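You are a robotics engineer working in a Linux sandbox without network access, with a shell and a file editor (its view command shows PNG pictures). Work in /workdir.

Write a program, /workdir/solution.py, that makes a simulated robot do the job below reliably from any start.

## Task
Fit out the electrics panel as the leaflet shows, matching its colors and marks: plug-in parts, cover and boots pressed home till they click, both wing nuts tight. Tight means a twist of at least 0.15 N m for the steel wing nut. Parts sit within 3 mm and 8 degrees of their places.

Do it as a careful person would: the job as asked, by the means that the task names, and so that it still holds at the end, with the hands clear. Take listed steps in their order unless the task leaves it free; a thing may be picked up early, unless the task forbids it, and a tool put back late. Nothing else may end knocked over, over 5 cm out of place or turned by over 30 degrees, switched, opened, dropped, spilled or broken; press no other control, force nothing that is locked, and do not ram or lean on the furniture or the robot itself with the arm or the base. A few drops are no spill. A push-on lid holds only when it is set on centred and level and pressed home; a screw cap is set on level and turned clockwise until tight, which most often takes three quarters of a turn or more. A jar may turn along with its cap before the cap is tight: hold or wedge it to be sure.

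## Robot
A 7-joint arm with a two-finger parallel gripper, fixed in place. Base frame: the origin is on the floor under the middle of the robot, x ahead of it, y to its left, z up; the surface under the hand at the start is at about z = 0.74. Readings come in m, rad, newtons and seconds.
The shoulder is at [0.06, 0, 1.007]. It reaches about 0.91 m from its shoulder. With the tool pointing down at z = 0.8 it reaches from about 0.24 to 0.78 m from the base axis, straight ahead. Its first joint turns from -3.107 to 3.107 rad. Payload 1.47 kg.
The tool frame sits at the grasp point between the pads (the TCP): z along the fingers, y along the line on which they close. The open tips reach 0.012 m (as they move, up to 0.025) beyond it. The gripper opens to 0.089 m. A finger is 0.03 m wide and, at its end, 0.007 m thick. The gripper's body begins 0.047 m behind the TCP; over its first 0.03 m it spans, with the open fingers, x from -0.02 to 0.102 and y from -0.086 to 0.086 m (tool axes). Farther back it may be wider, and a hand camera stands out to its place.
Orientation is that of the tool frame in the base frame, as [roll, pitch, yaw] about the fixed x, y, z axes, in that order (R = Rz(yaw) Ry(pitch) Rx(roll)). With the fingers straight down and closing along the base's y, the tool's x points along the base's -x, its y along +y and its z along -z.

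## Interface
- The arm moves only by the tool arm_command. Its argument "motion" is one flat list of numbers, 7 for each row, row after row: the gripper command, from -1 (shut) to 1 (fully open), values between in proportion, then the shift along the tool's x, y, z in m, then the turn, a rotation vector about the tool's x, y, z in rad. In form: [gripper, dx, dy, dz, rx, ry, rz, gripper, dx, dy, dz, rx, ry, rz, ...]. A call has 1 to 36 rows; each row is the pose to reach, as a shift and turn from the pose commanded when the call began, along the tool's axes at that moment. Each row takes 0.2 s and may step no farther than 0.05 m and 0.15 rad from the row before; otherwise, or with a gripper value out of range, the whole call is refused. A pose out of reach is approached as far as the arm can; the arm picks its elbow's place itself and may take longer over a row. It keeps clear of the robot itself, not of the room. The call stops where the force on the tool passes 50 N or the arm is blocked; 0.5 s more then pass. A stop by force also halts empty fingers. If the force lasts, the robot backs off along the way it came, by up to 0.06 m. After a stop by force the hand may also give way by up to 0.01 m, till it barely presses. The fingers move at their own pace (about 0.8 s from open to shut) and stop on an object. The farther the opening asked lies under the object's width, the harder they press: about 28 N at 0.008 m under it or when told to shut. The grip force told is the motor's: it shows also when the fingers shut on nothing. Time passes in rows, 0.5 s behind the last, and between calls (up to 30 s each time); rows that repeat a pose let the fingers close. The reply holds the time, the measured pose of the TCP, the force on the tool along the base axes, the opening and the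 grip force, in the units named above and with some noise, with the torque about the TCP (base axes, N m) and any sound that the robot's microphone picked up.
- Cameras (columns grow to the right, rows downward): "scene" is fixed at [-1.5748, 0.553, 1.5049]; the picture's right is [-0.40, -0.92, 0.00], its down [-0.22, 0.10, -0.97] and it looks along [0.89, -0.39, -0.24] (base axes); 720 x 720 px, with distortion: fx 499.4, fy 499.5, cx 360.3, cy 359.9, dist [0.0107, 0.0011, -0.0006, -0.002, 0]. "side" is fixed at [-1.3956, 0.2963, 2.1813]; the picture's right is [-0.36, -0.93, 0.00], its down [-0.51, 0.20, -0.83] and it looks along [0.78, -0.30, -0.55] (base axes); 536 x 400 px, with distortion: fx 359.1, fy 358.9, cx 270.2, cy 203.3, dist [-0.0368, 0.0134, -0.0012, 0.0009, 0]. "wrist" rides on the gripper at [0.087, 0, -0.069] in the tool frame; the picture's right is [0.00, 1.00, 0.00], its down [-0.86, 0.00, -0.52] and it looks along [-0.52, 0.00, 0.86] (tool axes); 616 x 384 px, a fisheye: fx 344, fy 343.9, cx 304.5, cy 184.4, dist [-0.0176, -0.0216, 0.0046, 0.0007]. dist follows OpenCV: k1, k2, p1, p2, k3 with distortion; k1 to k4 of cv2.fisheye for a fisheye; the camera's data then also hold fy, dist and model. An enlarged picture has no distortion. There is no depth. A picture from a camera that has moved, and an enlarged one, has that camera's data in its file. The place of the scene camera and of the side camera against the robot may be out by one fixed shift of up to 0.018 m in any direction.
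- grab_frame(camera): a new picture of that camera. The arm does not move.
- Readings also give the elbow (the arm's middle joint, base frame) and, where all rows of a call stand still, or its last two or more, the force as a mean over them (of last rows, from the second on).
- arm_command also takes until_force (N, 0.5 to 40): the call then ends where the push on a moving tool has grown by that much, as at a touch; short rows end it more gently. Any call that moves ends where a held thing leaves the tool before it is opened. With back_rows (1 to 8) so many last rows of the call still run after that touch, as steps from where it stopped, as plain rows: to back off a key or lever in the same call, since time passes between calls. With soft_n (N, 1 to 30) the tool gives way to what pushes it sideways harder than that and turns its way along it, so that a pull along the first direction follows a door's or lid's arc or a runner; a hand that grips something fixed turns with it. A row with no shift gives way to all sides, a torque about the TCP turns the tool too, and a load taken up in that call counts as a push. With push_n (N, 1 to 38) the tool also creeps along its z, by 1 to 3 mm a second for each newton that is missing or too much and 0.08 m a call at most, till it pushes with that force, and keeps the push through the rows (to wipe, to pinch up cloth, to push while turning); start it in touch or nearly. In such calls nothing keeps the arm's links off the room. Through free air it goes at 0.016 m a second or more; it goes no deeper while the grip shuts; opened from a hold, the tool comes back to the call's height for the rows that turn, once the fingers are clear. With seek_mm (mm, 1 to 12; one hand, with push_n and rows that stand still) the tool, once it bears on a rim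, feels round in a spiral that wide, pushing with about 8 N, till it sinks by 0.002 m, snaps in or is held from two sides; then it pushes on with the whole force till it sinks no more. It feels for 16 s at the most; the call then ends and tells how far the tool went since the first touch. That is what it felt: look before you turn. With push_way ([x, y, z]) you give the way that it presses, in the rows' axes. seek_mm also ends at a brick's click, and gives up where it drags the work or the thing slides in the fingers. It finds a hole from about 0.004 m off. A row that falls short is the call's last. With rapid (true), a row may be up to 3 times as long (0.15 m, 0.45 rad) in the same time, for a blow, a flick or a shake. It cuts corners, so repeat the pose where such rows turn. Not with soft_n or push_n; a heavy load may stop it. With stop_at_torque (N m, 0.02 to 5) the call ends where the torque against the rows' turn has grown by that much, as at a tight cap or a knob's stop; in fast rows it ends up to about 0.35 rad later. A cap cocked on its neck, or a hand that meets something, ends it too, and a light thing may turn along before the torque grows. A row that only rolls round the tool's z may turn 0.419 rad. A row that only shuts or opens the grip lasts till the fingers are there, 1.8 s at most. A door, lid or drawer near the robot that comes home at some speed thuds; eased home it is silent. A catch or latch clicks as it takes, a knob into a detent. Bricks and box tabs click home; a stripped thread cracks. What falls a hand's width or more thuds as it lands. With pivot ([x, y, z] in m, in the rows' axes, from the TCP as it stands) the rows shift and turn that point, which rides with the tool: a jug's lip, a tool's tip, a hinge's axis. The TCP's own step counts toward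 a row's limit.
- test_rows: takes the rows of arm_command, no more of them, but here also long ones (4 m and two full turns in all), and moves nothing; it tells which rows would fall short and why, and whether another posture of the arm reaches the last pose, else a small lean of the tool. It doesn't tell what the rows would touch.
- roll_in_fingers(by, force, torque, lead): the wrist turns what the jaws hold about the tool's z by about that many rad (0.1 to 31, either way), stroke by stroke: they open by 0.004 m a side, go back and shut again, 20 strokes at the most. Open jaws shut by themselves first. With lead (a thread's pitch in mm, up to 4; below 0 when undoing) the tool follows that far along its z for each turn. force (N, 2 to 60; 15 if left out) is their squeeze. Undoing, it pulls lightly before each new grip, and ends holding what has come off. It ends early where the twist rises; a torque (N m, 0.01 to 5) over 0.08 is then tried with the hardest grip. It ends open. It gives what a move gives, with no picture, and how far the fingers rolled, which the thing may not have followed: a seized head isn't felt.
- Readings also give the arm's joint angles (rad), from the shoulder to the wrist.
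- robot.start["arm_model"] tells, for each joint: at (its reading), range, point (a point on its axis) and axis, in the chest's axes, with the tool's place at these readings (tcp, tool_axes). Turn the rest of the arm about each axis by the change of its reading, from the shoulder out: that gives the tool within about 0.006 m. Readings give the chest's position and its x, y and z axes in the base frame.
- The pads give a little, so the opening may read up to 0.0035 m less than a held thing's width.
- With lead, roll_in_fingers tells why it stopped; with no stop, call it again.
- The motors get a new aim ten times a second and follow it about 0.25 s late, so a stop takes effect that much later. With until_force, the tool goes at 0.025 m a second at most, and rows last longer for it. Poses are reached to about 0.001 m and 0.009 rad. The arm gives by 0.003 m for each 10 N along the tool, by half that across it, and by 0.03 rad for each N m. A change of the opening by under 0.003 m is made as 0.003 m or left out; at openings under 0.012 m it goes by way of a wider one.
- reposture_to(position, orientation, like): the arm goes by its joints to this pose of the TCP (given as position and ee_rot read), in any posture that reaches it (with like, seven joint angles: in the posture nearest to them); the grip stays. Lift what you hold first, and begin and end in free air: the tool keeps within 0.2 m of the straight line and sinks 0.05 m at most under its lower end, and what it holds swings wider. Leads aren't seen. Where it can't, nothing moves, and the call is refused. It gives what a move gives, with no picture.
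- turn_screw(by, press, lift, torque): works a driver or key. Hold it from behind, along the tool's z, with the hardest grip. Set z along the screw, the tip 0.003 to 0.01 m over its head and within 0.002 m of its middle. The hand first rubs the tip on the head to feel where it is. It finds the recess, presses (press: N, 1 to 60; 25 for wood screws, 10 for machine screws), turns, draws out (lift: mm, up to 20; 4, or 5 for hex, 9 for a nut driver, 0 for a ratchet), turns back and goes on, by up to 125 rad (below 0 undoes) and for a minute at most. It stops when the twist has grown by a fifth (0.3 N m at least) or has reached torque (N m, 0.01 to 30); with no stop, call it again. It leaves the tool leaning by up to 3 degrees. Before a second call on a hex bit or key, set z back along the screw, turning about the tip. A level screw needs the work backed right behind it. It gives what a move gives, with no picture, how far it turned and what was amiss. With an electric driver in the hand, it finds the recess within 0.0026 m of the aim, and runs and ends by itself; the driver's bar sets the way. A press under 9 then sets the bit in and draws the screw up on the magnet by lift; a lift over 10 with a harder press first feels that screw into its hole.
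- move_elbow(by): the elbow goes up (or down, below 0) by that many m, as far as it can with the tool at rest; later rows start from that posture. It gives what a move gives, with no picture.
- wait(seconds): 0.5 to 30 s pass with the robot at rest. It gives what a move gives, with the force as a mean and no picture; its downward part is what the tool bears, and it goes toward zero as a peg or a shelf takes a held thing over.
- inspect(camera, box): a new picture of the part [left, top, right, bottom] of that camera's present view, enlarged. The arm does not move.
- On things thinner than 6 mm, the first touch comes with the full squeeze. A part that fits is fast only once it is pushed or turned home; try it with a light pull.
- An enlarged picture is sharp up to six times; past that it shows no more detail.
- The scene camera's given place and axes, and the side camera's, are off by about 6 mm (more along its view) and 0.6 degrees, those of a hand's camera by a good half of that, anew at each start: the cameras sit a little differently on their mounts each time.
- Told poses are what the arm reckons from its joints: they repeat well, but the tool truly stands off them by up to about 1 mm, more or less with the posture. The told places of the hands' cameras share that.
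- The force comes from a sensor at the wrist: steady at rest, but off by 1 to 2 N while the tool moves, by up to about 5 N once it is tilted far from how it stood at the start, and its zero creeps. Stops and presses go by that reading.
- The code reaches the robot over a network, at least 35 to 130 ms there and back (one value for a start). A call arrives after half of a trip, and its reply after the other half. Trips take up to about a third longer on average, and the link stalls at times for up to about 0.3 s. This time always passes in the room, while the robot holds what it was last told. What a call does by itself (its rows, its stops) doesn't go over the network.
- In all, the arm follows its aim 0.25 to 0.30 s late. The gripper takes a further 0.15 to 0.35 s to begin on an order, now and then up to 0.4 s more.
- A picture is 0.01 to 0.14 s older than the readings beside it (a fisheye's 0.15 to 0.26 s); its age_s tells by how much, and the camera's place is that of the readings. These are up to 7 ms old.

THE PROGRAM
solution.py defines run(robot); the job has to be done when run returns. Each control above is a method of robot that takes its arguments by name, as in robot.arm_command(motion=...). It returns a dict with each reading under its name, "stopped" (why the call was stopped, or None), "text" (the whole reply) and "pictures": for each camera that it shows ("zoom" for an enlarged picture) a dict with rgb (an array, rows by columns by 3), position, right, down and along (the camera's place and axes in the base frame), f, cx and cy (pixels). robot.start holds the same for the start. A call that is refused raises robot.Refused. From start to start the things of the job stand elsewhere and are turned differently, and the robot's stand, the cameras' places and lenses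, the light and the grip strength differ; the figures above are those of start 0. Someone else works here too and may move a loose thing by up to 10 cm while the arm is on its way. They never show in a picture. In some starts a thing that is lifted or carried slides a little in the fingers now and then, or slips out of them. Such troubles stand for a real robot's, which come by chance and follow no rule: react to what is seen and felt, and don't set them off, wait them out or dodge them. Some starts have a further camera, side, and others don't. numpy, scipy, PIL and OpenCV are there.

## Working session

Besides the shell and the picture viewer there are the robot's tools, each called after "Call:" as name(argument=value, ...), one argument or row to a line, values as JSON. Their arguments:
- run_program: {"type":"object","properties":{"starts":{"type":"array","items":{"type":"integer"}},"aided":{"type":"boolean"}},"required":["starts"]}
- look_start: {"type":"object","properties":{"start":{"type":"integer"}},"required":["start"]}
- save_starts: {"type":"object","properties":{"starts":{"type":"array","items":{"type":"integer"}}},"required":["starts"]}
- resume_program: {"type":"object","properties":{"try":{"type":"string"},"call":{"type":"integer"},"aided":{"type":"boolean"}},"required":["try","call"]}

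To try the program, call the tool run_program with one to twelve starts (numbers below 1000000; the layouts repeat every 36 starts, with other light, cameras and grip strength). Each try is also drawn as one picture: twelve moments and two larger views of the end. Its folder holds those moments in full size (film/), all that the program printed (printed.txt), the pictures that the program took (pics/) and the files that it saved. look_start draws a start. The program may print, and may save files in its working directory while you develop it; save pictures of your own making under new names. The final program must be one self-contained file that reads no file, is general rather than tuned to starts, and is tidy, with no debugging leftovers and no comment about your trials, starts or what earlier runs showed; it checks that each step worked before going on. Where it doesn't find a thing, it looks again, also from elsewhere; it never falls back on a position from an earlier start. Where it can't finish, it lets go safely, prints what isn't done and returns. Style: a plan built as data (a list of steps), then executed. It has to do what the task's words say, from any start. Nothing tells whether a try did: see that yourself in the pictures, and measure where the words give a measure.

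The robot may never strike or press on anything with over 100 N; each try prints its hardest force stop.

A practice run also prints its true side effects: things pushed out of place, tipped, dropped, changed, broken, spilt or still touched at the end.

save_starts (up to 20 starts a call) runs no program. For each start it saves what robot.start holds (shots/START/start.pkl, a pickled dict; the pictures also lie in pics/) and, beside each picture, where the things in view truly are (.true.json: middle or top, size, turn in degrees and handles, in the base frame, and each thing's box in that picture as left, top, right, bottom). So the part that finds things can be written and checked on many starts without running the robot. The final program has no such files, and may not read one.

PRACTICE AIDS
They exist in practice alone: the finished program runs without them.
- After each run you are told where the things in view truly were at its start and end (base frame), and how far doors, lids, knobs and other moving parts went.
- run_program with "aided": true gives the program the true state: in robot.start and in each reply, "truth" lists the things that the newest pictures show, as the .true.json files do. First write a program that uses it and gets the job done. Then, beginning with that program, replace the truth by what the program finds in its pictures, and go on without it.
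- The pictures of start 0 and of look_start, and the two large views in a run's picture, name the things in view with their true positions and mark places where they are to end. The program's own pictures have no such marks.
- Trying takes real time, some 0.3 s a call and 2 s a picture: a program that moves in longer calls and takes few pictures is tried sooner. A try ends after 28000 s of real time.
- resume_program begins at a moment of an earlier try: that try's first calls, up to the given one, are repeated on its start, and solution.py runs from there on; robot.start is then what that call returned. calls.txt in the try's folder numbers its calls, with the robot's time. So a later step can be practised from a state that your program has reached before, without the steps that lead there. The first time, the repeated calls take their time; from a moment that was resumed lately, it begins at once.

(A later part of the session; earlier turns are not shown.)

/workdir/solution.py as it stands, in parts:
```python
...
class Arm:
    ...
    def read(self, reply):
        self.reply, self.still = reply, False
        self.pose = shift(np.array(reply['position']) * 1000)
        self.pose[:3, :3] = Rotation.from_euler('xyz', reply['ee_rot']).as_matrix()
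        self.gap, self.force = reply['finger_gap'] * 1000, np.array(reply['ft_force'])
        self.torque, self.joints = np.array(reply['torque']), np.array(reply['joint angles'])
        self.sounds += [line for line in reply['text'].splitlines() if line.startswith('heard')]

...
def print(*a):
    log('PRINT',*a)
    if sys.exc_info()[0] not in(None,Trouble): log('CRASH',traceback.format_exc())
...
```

Call:
run_program(
  starts=[278,279,285,281,283,270],
  aided=true,
)

```text
start 278: the program ran to its end; ended at 1466 s after 760 calls; force stops 0; side effects: none; picture: runs/062_start278/film.png
truly, at the start (base frame, m): battery pad middle [0.362, 0.587, 0.758], turned -57.0 degrees; small battery middle [0.242, 0.352, 0.786], turned 46.0 degrees; hold-down bar middle [0.398, 0.532, 0.758], turned -57.0 degrees; steel wing nut middle [0.189, 0.431, 0.746], turned 173.0 degrees; red terminal boot middle [0.407, 0.122, 0.747], turned 153.0 degrees; steel wing nut middle [0.272, 0.733, 0.746], turned 153.0 degrees; black terminal boot middle [0.078, 0.446, 0.747], turned 134.0 degrees; beige fuse middle [0.565, -0.042, 0.743], turned -62.0 degrees; red fuse middle [0.547, 0.214, 0.749], turned -165.0 degrees; white fuse middle [0.473, 0.146, 0.743], turned -135.0 degrees; green fuse middle [0.718, 0.32, 0.743], turned 24.0 degrees; relay middle [0.484, 0.084, 0.754], turned -28.0 degrees; relay middle [0.73, -0.095, 0.754], turned -106.0 degrees; relay middle [0.341, 0.266, 0.754], turned 144.0 degrees; flasher middle [0.775, 0.023, 0.755], turned -155.0 degrees; ignition unit middle [0.634, 0.161, 0.756], turned 58.0 degrees
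truly, at the end (base frame, m): battery pad middle [0.429, 0.377, 0.749], turned 135.0 degrees; small battery middle [0.43, 0.377, 0.798], turned -45.0 degrees; hold-down bar middle [0.429, 0.377, 0.84], turned -45.0 degrees; steel wing nut middle [0.189, 0.431, 0.746], turned 173.0 degrees; steel wing nut middle [0.52, 0.311, 0.757], turned -164.0 degrees; black terminal boot middle [0.078, 0.446, 0.747], turned 134.0 degrees; beige fuse middle [0.565, -0.042, 0.743], turned -62.0 degrees; red fuse middle [0.547, 0.214, 0.749], turned -165.0 degrees; yellow fuse middle [0.785, 0.138, 0.743], turned 82.0 degrees; green fuse middle [0.718, 0.32, 0.743], turned 24.0 degrees; relay middle [0.517, 0.281, 0.773], turned -45.0 degrees; relay middle [0.485, 0.313, 0.774], turned -45.0 degrees; relay middle [0.549, 0.249, 0.773], turned -45.0 degrees; flasher middle [0.581, 0.217, 0.776], turned -45.0 degrees; ignition unit middle [0.58, 0.308, 0.772], turned -45.0 degrees; fuse cover middle [0.495, 0.223, 0.77], turned 135.0 degrees

start 279: the program ran to its end; ended at 1450 s after 815 calls; force stops 0; side effects: none; picture: runs/062_start279/film.png
truly, at the start (base frame, m): battery pad middle [0.115, 0.689, 0.758], turned -33.0 degrees; small battery middle [0.262, 0.561, 0.786], turned 140.0 degrees; hold-down bar middle [0.17, 0.652, 0.758], turned -33.0 degrees; steel wing nut middle [0.185, 0.434, 0.746], turned 66.0 degrees; red terminal boot middle [0.106, 0.472, 0.747], turned -54.0 degrees; steel wing nut middle [0.274, 0.281, 0.746], turned -42.0 degrees; black terminal boot middle [0.155, 0.466, 0.747], turned 40.0 degrees; beige fuse middle [0.687, -0.043, 0.743], turned -145.0 degrees; red fuse middle [0.601, -0.08, 0.743], turned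 48.0 degrees; blue fuse middle [0.365, 0.381, 0.749], turned 99.0 degrees; yellow fuse middle [0.773, 0.063, 0.743], turned -93.0 degrees; white fuse middle [0.451, 0.209, 0.747], turned -135.0 degrees; green fuse middle [0.713, 0.114, 0.743], turned 69.0 degrees; relay middle [0.402, 0.173, 0.754], turned -5.0 degrees; relay middle [0.799, 0.144, 0.754], turned -85.0 degrees; relay middle [0.597, 0.122, 0.754], turned -69.0 degrees
truly, at the end (base frame, m): battery pad middle [0.36, 0.447, 0.749], turned -45.0 degrees; small battery middle [0.359, 0.446, 0.798], turned -45.0 degrees; hold-down bar middle [0.358, 0.447, 0.84], turned 135.0 degrees; steel wing nut middle [0.185, 0.434, 0.746], turned 66.0 degrees; red terminal boot middle [0.106, 0.472, 0.747], turned -54.0 degrees; steel wing nut middle [0.46, 0.336, 0.772], turned -133.0 degrees; black terminal boot middle [0.155, 0.466, 0.747], turned 40.0 degrees; beige fuse middle [0.687, -0.043, 0.743], turned -145.0 degrees; red fuse middle [0.601, -0.08, 0.743], turned 48.0 degrees; blue fuse middle [0.539, 0.181, 0.743], turned -120.0 degrees; yellow fuse middle [0.773, 0.063, 0.743], turned -93.0 degrees; white fuse middle [0.058, 0.549, 0.743], turned -120.0 degrees; green fuse middle [0.713, 0.114, 0.743], turned 69.0 degrees; relay middle [0.446, 0.351, 0.773], turned -45.0 degrees; relay middle [0.414, 0.383, 0.773], turned -45.0 degrees; relay middle [0.478, 0.32, 0.773], turned -45.0 degrees

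start 285: the program ran to its end; ended at 1514 s after 842 calls; force stops 0; side effects: none; picture: runs/062_start285/film.png
truly, at the start (base frame, m): battery pad middle [0.172, 0.717, 0.758], turned -59.0 degrees; small battery middle [0.247, 0.553, 0.786], turned -5.0 degrees; hold-down bar middle [0.207, 0.661, 0.758], turned -59.0 degrees; steel wing nut middle [0.09, 0.512, 0.746], turned 1.0 degrees; red terminal boot middle [0.193, 0.318, 0.747], turned -121.0 degrees; steel wing nut middle [0.3, 0.217, 0.746], turned 49.0 degrees; black terminal boot middle [0.162, 0.427, 0.747], turned 73.0 degrees; red fuse middle [0.315, 0.124, 0.743], turned -50.0 degrees; blue fuse middle [0.562, 0.056, 0.743], turned -103.0 degrees; yellow fuse middle [0.24, 0.25, 0.743], turned -75.0 degrees; white fuse middle [0.361, 0.176, 0.743], turned -17.0 degrees; relay middle [0.532, 0.116, 0.754], turned -166.0 degrees; relay middle [0.641, 0.085, 0.754], turned 92.0 degrees; relay middle [0.59, 0.294, 0.754], turned 160.0 degrees; flasher middle [0.669, 0.33, 0.755], turned 173.0 degrees; ignition unit middle [0.696, 0.156, 0.754], turned 11.0 degrees
truly, at the end (base frame, m): battery pad middle [0.324, 0.412, 0.749], turned 135.0 degrees; small battery middle [0.324, 0.412, 0.798], turned -45.0 degrees; hold-down bar middle [0.323, 0.412, 0.84], turned -45.0 degrees; steel wing nut middle [0.09, 0.512, 0.746], turned 1.0 degrees; red terminal boot middle [0.193, 0.318, 0.747], turned -121.0 degrees; black terminal boot middle [0.162, 0.427, 0.747], turned 73.0 degrees; beige fuse middle [0.593, 0.01, 0.743], turned -136.0 degrees; red fuse middle [0.315, 0.124, 0.743], turned -50.0 degrees; blue fuse middle [0.562, 0.056, 0.743], turned -103.0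 degrees; yellow fuse middle [0.24, 0.25, 0.743], turned -75.0 degrees; white fuse middle [0.361, 0.176, 0.743], turned -17.0 degrees; green fuse middle [0.614, -0.029, 0.743], turned 84.0 degrees; relay middle [0.443, 0.284, 0.773], turned -45.0 degrees; relay middle [0.411, 0.316, 0.773], turned -45.0 degrees; relay middle [0.379, 0.348, 0.773], turned -45.0 degrees; flasher middle [0.474, 0.252, 0.776], turned -47.0 degrees

start 281: the program ran to its end; ended at 1343 s after 811 calls; force stops 1, the hardest at 50 N; side effects: none; picture: runs/062_start281/film.png
truly, at the start (base frame, m): battery pad middle [0.458, 0.505, 0.758], turned -105.0 degrees; small battery middle [0.445, 0.318, 0.786], turned 110.0 degrees; hold-down bar middle [0.44, 0.441, 0.758], turned -105.0 degrees; steel wing nut middle [0.344, 0.268, 0.746], turned 11.0 degrees; red terminal boot middle [0.42, 0.579, 0.747], turned 123.0 degrees; steel wing nut middle [0.402, 0.237, 0.746], turned -111.0 degrees; black terminal boot middle [0.604, 0.227, 0.747], turned -132.0 degrees; beige fuse middle [0.52, -0.277, 0.743], turned 77.0 degrees; red fuse middle [0.613, 0.141, 0.743], turned 35.0 degrees; blue fuse middle [0.518, -0.341, 0.743], turned -20.0 degrees; yellow fuse middle [0.366, -0.015, 0.747], turned 180.0 degrees; white fuse middle [0.592, -0.285, 0.743], turned -74.0 degrees; green fuse middle [0.394, -0.317, 0.743], turned 36.0 degrees; relay middle [0.58, -0.06, 0.755], turned -6.0 degrees; relay middle [0.434, -0.257, 0.754], turned -158.0 degrees; relay middle [0.304, -0.055, 0.754], turned -110.0 degrees
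truly, at the end (base frame, m): battery pad middle [0.47, 0.162, 0.749], turned -90.0 degrees; small battery middle [0.47, 0.162, 0.798], turned -90.0 degrees; hold-down bar middle [0.47, 0.163, 0.84], turned 90.0 degrees; steel wing nut middle [0.344, 0.268, 0.746], turned 11.0 degrees; red terminal boot middle [0.42, 0.579, 0.747], turned 123.0 degrees; steel wing nut middle [0.484, 0.047, 0.752], turned 126.0 degrees; black terminal boot middle [0.411, -0.153, 0.747], turned 174.0 degrees; beige fuse middle [0.52, -0.277, 0.743], turned 77.0 degrees; red fuse middle [0.613, 0.141, 0.743], turned 35.0 degrees; blue fuse middle [0.518, -0.341, 0.743], turned -20.0 degrees; yellow fuse middle [0.589, 0.287, 0.743], turned -120.0 degrees; white fuse middle [0.578, -0.28, 0.743], turned -53.0 degrees; green fuse middle [0.394, -0.317, 0.743], turned 36.0 degrees; relay middle [0.464, -0.012, 0.773], turned -90.0 degrees; relay middle [0.464, 0.078, 0.773], turned -90.0 degrees; relay middle [0.464, 0.033, 0.774], turned -90.0 degrees

start 283: the program ran to its end; ended at 1413 s after 765 calls; force stops 0; side effects: none; picture: runs/062_start283/film.png
truly, at the start (base frame, m): battery pad middle [0.535, 0.392, 0.758], turned -106.0 degrees; small battery middle [0.32, 0.039, 0.786], turned 20.0 degrees; hold-down bar middle [0.517, 0.329, 0.758], turned -106.0 degrees; steel wing nut middle [0.573, 0.204, 0.746], turned 28.0 degrees; red terminal boot middle [0.429, 0.258, 0.747], turned -98.0 degrees; steel wing nut middle [0.466, 0.495, 0.746], turned -105.0 degrees; black terminal boot middle [0.343, 0.213, 0.747], turned 36.0 degrees; beige fuse middle [0.626, -0.267, 0.743], turned 11.0 degrees; red fuse middle [0.346, -0.185, 0.743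], turned 123.0 degrees; blue fuse middle [0.574, -0.045, 0.747], turned 0.0 degrees; yellow fuse middle [0.538, -0.441, 0.743], turned 175.0 degrees; white fuse middle [0.314, -0.063, 0.743], turned 132.0 degrees; green fuse middle [0.406, -0.168, 0.749], turned 138.0 degrees; relay middle [0.291, -0.186, 0.754], turned 48.0 degrees; relay middle [0.617, -0.133, 0.754], turned 114.0 degrees; relay middle [0.405, -0.281, 0.754], turned -156.0 degrees
truly, at the end (base frame, m): battery pad middle [0.47, 0.062, 0.749], turned -91.0 degrees; small battery middle [0.47, 0.061, 0.798], turned -90.0 degrees; hold-down bar middle [0.47, 0.063, 0.84], turned -90.0 degrees; steel wing nut middle [0.573, 0.204, 0.746], turned 28.0 degrees; red terminal boot middle [0.429, 0.258, 0.747], turned -98.0 degrees; steel wing nut middle [0.437, -0.126, 0.755], turned 126.0 degrees; black terminal boot middle [0.343, 0.213, 0.747], turned 36.0 degrees; beige fuse middle [0.626, -0.267, 0.743], turned 11.0 degrees; red fuse middle [0.346, -0.185, 0.743], turned 123.0 degrees; blue fuse middle [0.471, -0.373, 0.743], turned 60.0 degrees; white fuse middle [0.314, -0.063, 0.743], turned 132.0 degrees; green fuse middle [0.431, -0.434, 0.743], turned -120.0 degrees; relay middle [0.464, -0.067, 0.773], turned -90.0 degrees; relay middle [0.464, -0.022, 0.774], turned -90.0 degrees; relay middle [0.464, -0.112, 0.774], turned -90.0 degrees; flasher middle [0.464, -0.157, 0.776], turned -89.0 degrees

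start 270: the program ran to its end; ended at 1551 s after 832 calls; force stops 1, the hardest at 50 N; side effects: none; picture: runs/062_start270/film.png
truly, at the start (base frame, m): battery pad middle [0.221, 0.636, 0.758], turned -62.0 degrees; small battery middle [0.267, 0.415, 0.786], turned -16.0 degrees; hold-down bar middle [0.252, 0.577, 0.758], turned -62.0 degrees; steel wing nut middle [0.225, 0.281, 0.746], turned 148.0 degrees; red terminal boot middle [0.089, 0.569, 0.747], turned 38.0 degrees; steel wing nut middle [0.155, 0.368, 0.746], turned 60.0 degrees; black terminal boot middle [0.115, 0.411, 0.747], turned -96.0 degrees; red fuse middle [0.323, 0.276, 0.749], turned -96.0 degrees; blue fuse middle [0.637, -0.161, 0.743], turned -108.0 degrees; relay middle [0.753, 0.334, 0.754], turned 71.0 degrees; relay middle [0.602, 0.074, 0.754], turned -46.0 degrees; relay middle [0.633, 0.29, 0.754], turned 75.0 degrees; flasher middle [0.558, 0.129, 0.755], turned -110.0 degrees; ignition unit middle [0.378, 0.13, 0.754], turned 135.0 degrees; fuse cover middle [0.841, 0.141, 0.752], turned -117.0 degrees; pad rest middle [0.233, 0.615, 0.747], turned -62.0 degrees
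truly, at the end (base frame, m): battery pad middle [0.394, 0.342, 0.749], turned 135.0 degrees; small battery middle [0.395, 0.341, 0.798], turned -45.0 degrees; hold-down bar middle [0.394, 0.341, 0.84], turned 135.0 degrees; red terminal boot middle [0.089, 0.569, 0.747], turned 38.0 degrees; steel wing nut middle [0.155, 0.368, 0.746], turned 60.0 degrees; black terminal boot middle [0.115, 0.411, 0.747], turned -96.0 degrees; beige fuse middle [0.71, 0.196, 0.743], turned -88.0 degrees; red fuse middle [0.079, 0.485, 0.743], turned 119.0 degrees; blue fuse middle [0.637, -0.161, 0.743], turned -108.0 degrees; yellow fuse middle [0.611, 0.018, 0.743], turned -145.0 degrees; white fuse middle [0.377, 0.528, 0.743], turned 90.0 degrees; green fuse middle [0.737, -0.004, 0.743], turned 164.0 degrees; relay middle [0.482, 0.245, 0.773], turned -45.0 degrees; relay middle [0.513, 0.213, 0.773], turned -45.0 degrees; relay middle [0.45, 0.277, 0.773], turned -45.0 degrees; flasher middle [0.545, 0.182, 0.776], turned -43.0 degrees
```

```bash
cd /workdir; for d in runs/062_*; do echo "## $d"; awk '/^DROP/{p=1} p&&/^(DROP|examine|next_move|aside|PRINT|STEP|CRASH|drag|search|overlook|.*TROUBLE)/' $d/log.txt | grep -v "examine(bar\|next_move(bar" | sed 's/wing nut/nut/g; s/  */ /g; s/ cpu.*//' | cut -c1-125 | awk '/^DROP nut/{n=1} !n' | head -12; done
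```

```text
## runs/062_start270
DROP battery p[-54.5 282.4 103.1] r[40. -5.2 27.6]
bring TROUBLE the battery is not in the fingers
PRINT trying again: the battery is not in the fingers
examine(battery) -> 0.54 p[-33.9 248.7 29.2] r[90. -0.1 62. ] TRUE[-1. -0.5 2.1] tilt90
next_move(battery) -> move 3.5 w85 -> L60u p[ -47.9 -175.2 55.5] r[171.2 -89.9 -96.3]
examine(battery) -> 0.64 p[ -51.8 -173.1 55.5] r[171. -89.9 -96.3] TRUE[-0.5 0.1 -0.9] tilt90
next_move(battery) -> move 2.6 w58 -> L30d p[ 0. 95. 11.] r[0. 0. 0.]
examine(battery) -> 0.53 p[ 0.1 94.9 12.4] r[ 0.1 -0. 0.1] TRUE[-0.4 0.7 -1.9] tilt0
examine(nut) -> 0.60 p[-170.2 171.4 6.8] r[ 90. 0.2 103. ] TRUE[-0.4 0.1 -1.7] tilt90
next_move(nut) -> move 2.5 w34 -> L60u p[ -5.5 -34. 51. ] r[ 0. -0. -180.]
examine(nut) -> 0.49 p[ -5. -34.2 51.1] r[ -0.1 0. -179.1] TRUE[-1.1 0.6 -0.7] tilt0
next_move(nut) -> move 0.4 w3 -> L0 p[ 70. 95. 103.] r[0. 0. 0.]
## runs/062_start278
DROP battery p[-197.7 217.3 103.8] r[40.2 -5.7 89. ]
bring TROUBLE the battery is not in the fingers
PRINT trying again: the battery is not in the fingers
examine(battery) -> 0.68 p[-144.7 209.9 0.4] r[ 0. -0.1 123.5] TRUE[-0.3 -0.2 -1.3] tilt0
next_move(battery) -> move 0.5 w58 -> L0 p[-0. 95. 11.] r[0. 0. 0.]
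bring TROUBLE the arm fell short (the held thing left the tool; the commanded pose is now the measured one)
PRINT trying again: the arm fell short (the held thing left the tool; the commanded pose is now the measured one)
examine(battery) -> 0.72 p[-131.4 219.6 0.3] r[ 0. -0.1 128.7] TRUE[ 0.1 -0.4 -1.3] tilt0
next_move(battery) -> move 0.7 w58 -> L20u p[-0. 95. 11.] r[0. 0. 0.]
examine(battery) -> 0.56 p[ 0.5 94.9 12.3] r[ 0.1 0.1 -0. ] TRUE[-0.3 0.4 -1.5] tilt0
examine(nut) -> 0.68 p[133. 456.5 6.8] r[ 90. 0.1 108.7] TRUE[ 0.1 -0.5 -1.3] tilt90
next_move(nut) -> move 0.7 w34 -> L20u p[ -6.3 -25.5 57.6] r[90. 0. 0.]
## runs/062_start279
DROP battery p[ 14.9 293.5 103.9] r[ -40.1 5.3 -176.4]
bring TROUBLE the battery is not in the fingers
PRINT trying again: the battery is not in the fingers
examine(battery) -> 0.64 p[-18.1 266.3 0. ] r[ 0. 0.1 -158.2] TRUE[ 0.7 0.8 -1.4] tilt0
next_move(battery) -> move 0.9 w58 -> L10d p[ 0. 95. 11.] r[0. 0. 0.]
examine(battery) -> 0.52 p[-0.4 94. 12.3] r[ 0. -0.2 -0.1] TRUE[ 0.2 0.9 -1.7] tilt0
examine(nut) -> 0.69 p[-168.3 38.8 6.1] r[ 90.2 -0.6 -87. ] TRUE[ 0.3 0. -1.4] tilt90
next_move(nut) -> move 0.0 w34 -> L0 p[ -5.3 -26. 57.5] r[90. -0. -0.1]
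examine(nut) -> 0.75 p[ -3.8 -25.7 57.6] r[90. 14. -0.5] TRUE[ 0.9 0.8 -1.5] tilt90
next_move(nut) -> move 2.9 w34 -> L20d p[ -5.3 -34.4 51. ] r[ 0. 0. 179.9]
examine(nut) -> 0.56 p[ -4.7 -34.3 51. ] r[ -0. 0.2 179.8] TRUE[ 0.4 0.5 -0.3] tilt0
next_move(nut) -> move 0.4 w3 -> L0 p[ 70. 95. 103.] r[ 0. 0. 180.]
## runs/062_start281
DROP battery p[-33.6 299.2 102.9] r[ -40.1 5.3 -162.1]
bring TROUBLE the battery is not in the fingers
PRINT trying again: the battery is not in the fingers
examine(battery) -> 0.64 p[-32.7 244.3 0.2] r[ 0. 0.1 -121.4] TRUE[ 0.3 1.3 -1.9] tilt0
next_move(battery) -> move 0.4 w58 -> L10u p[ 0. 95. 11.] r[0. 0. 0.]
examine(battery) -> 0.54 p[ 0.6 94.9 12.4] r[ 0.1 -0.1 -0.1] TRUE[ 0.4 0.5 -2.1] tilt0
examine(nut) -> 0.68 p[-105.4 147.2 6.6] r[ 90.1 15.7 -80.8] TRUE[-0.1 1. -1.9] tilt90
aside(nut) -> drag L0 p[-135.3 141.7 27.7] r[179.9 -0.1 90. ] g62 way [-22. 6. -0.]
next_move(nut) -> drag L0 p[-135.3 141.7 27.7] r[179.9 -0.1 90. ] g62 way [-22. 6. -0.]
drag(nut) -> None
examine(nut) -> 0.51 p[-126. 150.9 10.1] r[119.1 -1.6 -91.1] TRUE[ 0.5 1. -1.4] tilt122
next_move(nut) -> move 1.4 w34 -> L30u p[ -5.9 -26.5 57.5] r[90. -0. -0.]
## runs/062_start283
DROP battery p[-194.7 67.5 100.5] r[38.2 -1. 95.7]
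bring TROUBLE the battery is not in the fingers
PRINT trying again: the battery is not in the fingers
examine(battery) -> 0.70 p[-163.5 100.7 0.7] r[ 0.2 -0.1 97.2] TRUE[-0.1 -0.1 -0.1] tilt0
next_move(battery) -> move 0.5 w58 -> L0 p[-0. 95. 11.] r[0. 0. 0.]
examine(battery) -> 0.55 p[ 0.3 94.1 12.7] r[0.1 0.2 0.3] TRUE[ 0.1 -0.3 -0.7] tilt0
examine(nut) -> 0.67 p[ 6.3 526.2 7.5] r[ 89.8 1. -105.1] TRUE[ 0.2 -0.5 -0.2] tilt90
next_move(nut) -> move 2.6 w34 -> L60u p[ -7.1 -32.7 51. ] r[ -0.1 0. -180. ]
examine(nut) -> 0.57 p[ -8.7 -32.3 51.1] r[ -0.1 -0.2 -178.5] TRUE[0.6 0.1 0.8] tilt0
next_move(nut) -> move 0.4 w3 -> L0 p[ 70. 95. 103.] r[ 0. 0. 180.]
## runs/062_start285
DROP battery p[ 18. 289.9 104.2] r[40.2 -5.1 39. ]
bring TROUBLE the battery is not in the fingers
PRINT trying again: the battery is not in the fingers
examine(battery) -> 0.62 p[ 44.8 248.3 29. ] r[90.1 -0. 62.4] TRUE[-1.2 0.1 0. ] tilt90
next_move(battery) -> move 3.3 w85 -> L60u p[-72.1 464.8 56.4] r[149.5 -89.9 -44.4]
examine(battery) -> 0.70 p[-49.4 382.7 56.3] r[-30.7 -89.9 -44.4] TRUE[ 6. -4.2 0. ] tilt90
next_move(battery) -> move 3.8 w85 -> L60u p[-15. 432.1 56.3] r[ 59.5 -89.9 -44.4]
examine(battery) -> 0.71 p[-96.5 409.7 56.3] r[-120.5 -89.9 -44.4] TRUE[-1. 0.1 0. ] tilt90
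next_move(battery) -> move 3.9 w85 -> L60u p[ 45. -347.9 55.4] r[ 59.5 -89.9 -44.4]
examine(battery) -> 0.71 p[ -36.6 -369.7 55.4] r[-120.6 -89.9 -44.4] TRUE[-4.7 -7.1 0. ] tilt90
next_move(battery) -> move 3.8 w85 -> L60u p[-15. 432.1 56.3] r[ 59.5 -89.9 -44.4]
examine(battery) -> 0.71 p[-96.1 409.7 56.3] r[-120.7 -89.9 -44.4] TRUE[-1.4 -0.2 0. ] tilt90
```

```bash
cd /workdir; ls; wc -l src/*.py; cat build.py; ls -la --time-style=full-iso src; ls runs | tail -5
```

```text
a.txt
a1.txt
a2.txt
build.py
c1.pkl
c2.pkl
cal1.pkl
chk.py
clean_058.py
dev.py
e.py
e1.py
ed.py
ends.py
ev.sh
lay
lg.sh
lib0.py
ls_.py
m.png
m1.png
m2.png
mk.py
mon.sh
mont.py
p.out
pics
pk.py
runs
shots
solution.py
src
src_bak10
src_bak11
src_bak13
src_bak14
src_bak5
src_bak6
src_bak7
src_bak8
src_bak9
start0
sum.sh
sv.py
t1.py
t10.py
t11.py
t12.py
t13.py
t14.py
t15.py
t16.py
t17.py
t18.py
t19.py
t2.py
t20.py
t21.py
t22.py
t23.py
t24.py
t25.py
t26.py
t27.py
t28.py
t29.py
t3.py
t30.py
t31.py
t32.py
t33.py
t34.py
t35.py
t36.py
t37.py
t4.py
t40.py
t41.py
t42.py
t43.py
t44.py
t45.py
t46.py
t47.py
t48.py
t49.py
t5.py
t50.py
t51.py
t52.py
t53.py
t54.py
t55.py
t56.py
t57.py
t58.py
t59.py
t6.py
t7.py
t70.py
t71.py
t72.py
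t73.py
t74.py
t75.py
t8.py
t9.py
tr.py
tri.py
x1.py
x2.py
xa.py
xr.py
   257 src/10_geom.py
   157 src/20_models.py
   161 src/25_kinds.py
   224 src/30_vision.py
   147 src/35_search.py
   277 src/40_arm.py
   358 src/50_bench.py
   244 src/55_planner.py
   229 src/60_hands.py
    85 src/65_wrench.py
   162 src/70_plan.py
    20 src/80_run.py
  2321 total
import glob,sys
s=''.join(open(f).read() for f in sorted(glob.glob('/workdir/src/[0-9]*.py')))
for f in sys.argv[1:]: s+='\n\n'+open(f).read()
open('/workdir/solution.py','w').write(s); compile(s,'solution.py','exec')
total 144
drwxr-xr-x  2 agent agent  4096 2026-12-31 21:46:38.398893813 +0000 .
drwxr-xr-x 17 agent agent  4096 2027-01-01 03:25:28.763636871 +0000 ..
-rw-r--r--  1 agent agent 10964 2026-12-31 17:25:24.741424823 +0000 10_geom.py
-rw-r--r--  1 agent agent  6975 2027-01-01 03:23:10.251287099 +0000 20_models.py
-rw-r--r--  1 agent agent  8807 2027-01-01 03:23:10.250904249 +0000 25_kinds.py
-rw-r--r--  1 agent agent 11797 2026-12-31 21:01:43.747385624 +0000 30_vision.py
-rw-r--r--  1 agent agent  8463 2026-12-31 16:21:37.575240470 +0000 35_search.py
-rw-r--r--  1 agent agent 13820 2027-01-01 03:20:21.381025174 +0000 40_arm.py
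-rw-r--r--  1 agent agent 20201 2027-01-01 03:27:02.466063538 +0000 50_bench.py
-rw-r--r--  1 agent agent 13747 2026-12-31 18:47:14.536154487 +0000 55_planner.py
-rw-r--r--  1 agent agent 11442 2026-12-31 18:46:55.388328288 +0000 60_hands.py
-rw-r--r--  1 agent agent  3607 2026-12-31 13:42:42.759857660 +0000 65_wrench.py
-rw-r--r--  1 agent agent  7773 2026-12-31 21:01:43.766862653 +0000 70_plan.py
-rw-r--r--  1 agent agent   587 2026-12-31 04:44:45.246902263 +0000 80_run.py
062_start278
062_start279
062_start281
062_start283
062_start285
```

```bash
cd /workdir; diff -u <(cat src_bak14/[0-9]*.py) <(cat src/[0-9]*.py); python3 build.py; awk 'length>130' solution.py; wc -l solution.py; python3 -m pyflakes solution.py 2>&1 | head; tail -25 solution.py
```

```text
--- /dev/fd/63	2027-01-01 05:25:17.023899596 +0000
+++ /dev/fd/62	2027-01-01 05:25:17.023899596 +0000
@@ -338,6 +338,8 @@
     s = Shape(2.5).box(0, 0, 111.6, 57.6, 0, 85, 'black', bevel=2.0)
     for side, paint in ((1, 'red'), (-1, None)):
         s.cylinder(side * 38, -18.8, 3.9, 85, 93, bevel=0.6).mark(rectangle(side * 19, -19, 15.2, 15.2), 85.1, paint)
+        for x in (-42, 42):
+            s.patch(rectangle(x, 50, 20, 26), 28.8, 'yellow', at=frame(side * X, -side * Y))
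     return s.done()
 
 
@@ -530,6 +532,13 @@
     return across(OVER_X, 34, 30, 6, 22, lean=40) + endwise(OVER_Y, 0, 23.4, 30, 4) + on_back
 
 
+def battery_holds():
+    """The hold from above, and one from top to foot by which a battery that lies on its side is stood on its end."""
+    toppled = [(frame(side * X, level(angle * DEG), 42.5 * Z - 14 * level(angle * DEG)), (12, 8), 85, 30, 0.8, 1.0)
+               for angle in OVER_X for side in (1, -1)]
+    return across(OVER_Y, 57.6, 30, 56, 82, lean=30, share=0.8) + toppled
+
+
 def boot_kind(colour):
     return Kind(boot_shape(colour), colour, UPRIGHT, across(ALL_ROUND, 16, 6, 7, 13, share=0.6), tilted(90, 132, 180),
                 turns=24, steady=2, rolls=True, aliases=[shift(15 * Z) @ FLIPPED[0]])
@@ -538,7 +547,8 @@
 KINDS = {
     'panel': Kind(PANEL, 'slate', UPRIGHT),
     'leaflet': Kind(leaflet_shape(), 'white', UPRIGHT),
-    'battery': Kind(battery_shape(), 'black', UPRIGHT, across(OVER_Y, 57.6, 30, 56, 82, lean=30, share=0.8), guises=2),
+    'battery': Kind(battery_shape(), 'black', UPRIGHT, battery_holds(), rolled(90, -90) + tilted(90, -90),
+                    guises=2, steady=3, aliases=[shift(85 * Z) @ FLIPPED[0]]),
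     'pad': Kind(Shape(2.5).box(0, 0, 111, 57, 0, 6, 'rust', bevel=1.0).done(), 'rust', UPRIGHT,
                 slab_holds(57, (0, -20, 20, -40, 40)), turns=2, reversible=True),
     'squeezed pad': Kind(Shape(2.5).box(0, 0, 111, 55.2, 0, 6, 'rust', bevel=1.0).done(), 'rust', UPRIGHT),
@@ -1137,16 +1147,20 @@
                 return start, stops
         raise Trouble('there is no free way')
 
+    def take_off(self, goal, obstacles, load):
+        """Rises till there is a free way from the posture that the arm has really taken; gives the postures along it."""
+        for _ in range(6):
+            start, stops = self.route(goal, obstacles, load)
+            if start[2, 3] < self.aim[2, 3] + 1:
+                return stops
+            self.line(start, step=30)
+            self.confirm(self.aim)
+        raise Trouble('the arm does not get high enough')
+
     def travel(self, goal, obstacles, load=()):
         distance, angle = apart(self.aim, goal)
         if distance > 8 or angle > 0.15:
-            start, stops = self.route(goal, obstacles, load)
-            if start[2, 3] > self.aim[2, 3] + 1 and not self.line(start, step=30):
-                self.confirm(self.pose)
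-                start, stops = self.route(goal, obstacles, load)
-                self.line(start, step=30)
-                self.confirm(start)
-            for posture in stops:
+            for posture in self.take_off(goal, obstacles, load):
                 self.reposture(posture, goal)
         if not np.allclose(self.aim, goal, atol=1e-3):
             self.line(goal, step=30)
@@ -1212,6 +1226,7 @@
 # ---------------------------------------------------------------- what is where
 
 SURE, LIKELY, FAINT, GLIMPSE = 0.4, 0.33, 0.26, 0.19
+SLANT = 32 * DEG
 
 
 class Thing:
@@ -1494,14 +1509,25 @@
         poses = [(fit(kind.shape, T, views, slack, (3, 2, 1.4, 1, 0.6, 0.4), others), bonus) for T, slack, bonus in starts]
         return ranked((self.credit(thing, T, views) + bonus, T) for T, bonus in poses)[0]
 
+    def vantages(self, thing):
+        """Two sides and tilts from which to look at a thing; a fallen one may show only along a gap and from above."""
+        middle, ahead, others = thing.middle(), heading(self.panel.pose[:3, 0]), self.others(thing)
+        side = heading(thing.pose[:3, 2] if abs(thing.pose[2, 2]) < 0.7 else middle)
+        turn = 100 * DEG * np.sign(np.sin(heading(middle) - side) + 1e-9)
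+
+        def shown(towards):
+            eye = middle + 220 * (level(towards) * np.sin(SLANT) + Z * np.cos(SLANT))
+            return thing.shape.faces(thing.pose, eye, others)[1].sum() / thing.shape.faces(thing.pose, eye)[1].sum()
+
+        if thing.handled and thing.shape.radius < 30 and min(shown(side), shown(side + turn)) < 0.45:
+            return (max(ahead + np.array([0, 90, -90]) * DEG, key=shown), SLANT), (ahead, 0)
+        return (side, SLANT), (side + turn, SLANT)
+
     def examine(self, thing):
         """Looks at a thing closely from two sides, measures its pose and rates it."""
-        middle, radius = thing.middle(), thing.shape.radius
-        lying = abs(thing.pose[2, 2]) < 0.7
-        side, views = heading(thing.pose[:3, 2] if lying else middle), []
-        turn = 100 * DEG * np.sign(np.sin(heading(middle) - side) + 1e-9)
-        for towards in (side, side + turn):
-            self.face(middle, 190 + 1.5 * radius, towards, 32 * DEG)
+        middle, radius, views = thing.middle(), thing.shape.radius, []
+        for side, tilt in self.vantages(thing):
+            self.face(middle, 190 + 1.5 * radius, side, tilt)
             views.append(self.look(middle, radius + 10, thing))
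         merit, thing.pose = self.refine(thing, thing.pose, views)
         if merit < 0.6:
@@ -1521,13 +1547,15 @@
         return [self.guess(thing, views[0], views, point, thing.shape.radius)] + self.candidates(thing, views, 6, 2)
 
     def leads(self, thing):
-        """Poses worth a close look: where a thing was, near there, and then anywhere on the table."""
+        """Poses worth a close look: where a thing was, near there, anywhere on the table, and in the gaps between sockets."""
         if thing.last is not None:
             yield thing.last
         for point in thing.haunts + [None]:
             found = self.candidates(thing, self.overlook(), 10, 3) if point is None \
                 else self.search(thing, np.r_[point[:2], self.floor(thing, point)])
             yield from [T for merit, T in ranked(found) if merit > 0.18 and not self.clashes(thing, T)][:3]
+        if thing.handled and thing.shape.radius < 20:
+            yield from [self.panel.pose @ shift(-6, -11.5 - 45 * k, DECK - 2) @ thing.kind.rests[0] for k in range(3)]
 
     def locate(self, thing):
         """Makes sure of where a thing lies, settling for a faint likeness only when there is no better one."""
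2321 solution.py
python3.13: No module named pyflakes
            return
        if isinstance(step, Tighten):
            return self.persist(self.tighten, step)
        thing = next(thing for thing in self.bench.things if thing.name == step.part and not thing.fixed)
        self.persist(self.fit, thing, step)


def describe(step):
    if isinstance(step, Clear):
        return 'clear the panel'
    return f'{"tighten" if isinstance(step, Tighten) else "fit"} the {step.part}'


def run(robot):
    job, steps = Job(robot), list(PLAN)
    try:
        job.persist(job.prepare)
        while steps:
            job.do(steps[0])
            steps.pop(0)
    except job.mishaps as mishap:
        print(f'giving up: {mishap}')
    with contextlib.suppress(*job.mishaps):
        job.hands.withdraw()
    print(f'not done: {", ".join(map(describe, steps))}' if steps else 'the panel is fitted out')
```

```bash
cd /workdir; python3 - <<'E'
import ast,re,collections
s=open('solution.py').read(); t=ast.parse(s)
words=collections.Counter(re.findall(r'[A-Za-z_]\w*',s))
for n in ast.walk(t):
    if isinstance(n,(ast.FunctionDef,ast.ClassDef)) and words[n.name]<2: print('unused',n.name)
    if isinstance(n,ast.Name) and isinstance(n.ctx,ast.Store) and words[n.id]<2: print('unused var',n.id,n.lineno)
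    if isinstance(n,(ast.Import,ast.ImportFrom)):
        for a in n.names:
            if words[a.asname or a.name]<2: print('unused import',a.name)
E
grep -nE "open\(|pickle|truth|imwrite|print\(" solution.py | head -20; grep -n "#" solution.py | head -30; cp solution.py clean_063.py
```

```text
2195:                print(f'trying again: {mishap}')
2318:        print(f'giving up: {mishap}')
2321:    print(f'not done: {", ".join(map(describe, steps))}' if steps else 'the panel is fitted out')
15:# ---------------------------------------------------------------- geometry
260:# ---------------------------------------------------------------- the kit (mm)
578:# ---------------------------------------------------------------- pictures
580:# Colours as shares of the table's, the spread of their hue and of their lightness, and how far shade deepens
581:# and glare bleaches them.
949:# ---------------------------------------------------------------- the arm
1226:# ---------------------------------------------------------------- what is where
1584:# ---------------------------------------------------------------- choosing grips
1828:# ---------------------------------------------------------------- handling
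2142:# ---------------------------------------------------------------- the job
2144:# Parts that lie on or against the panel are moved off it while it is still bare.
2146:# A part's seat is given in the frame of what it goes on. It meets that `depth` above home, has surely
2147:# entered below `inside`, and is let go no higher than `proud`.
2149:# A nut is turned until it bears the torque, then undone by an angle.
2164:    # One nut alone would tip the bar, so both are run down first and then tightened in turn.
```

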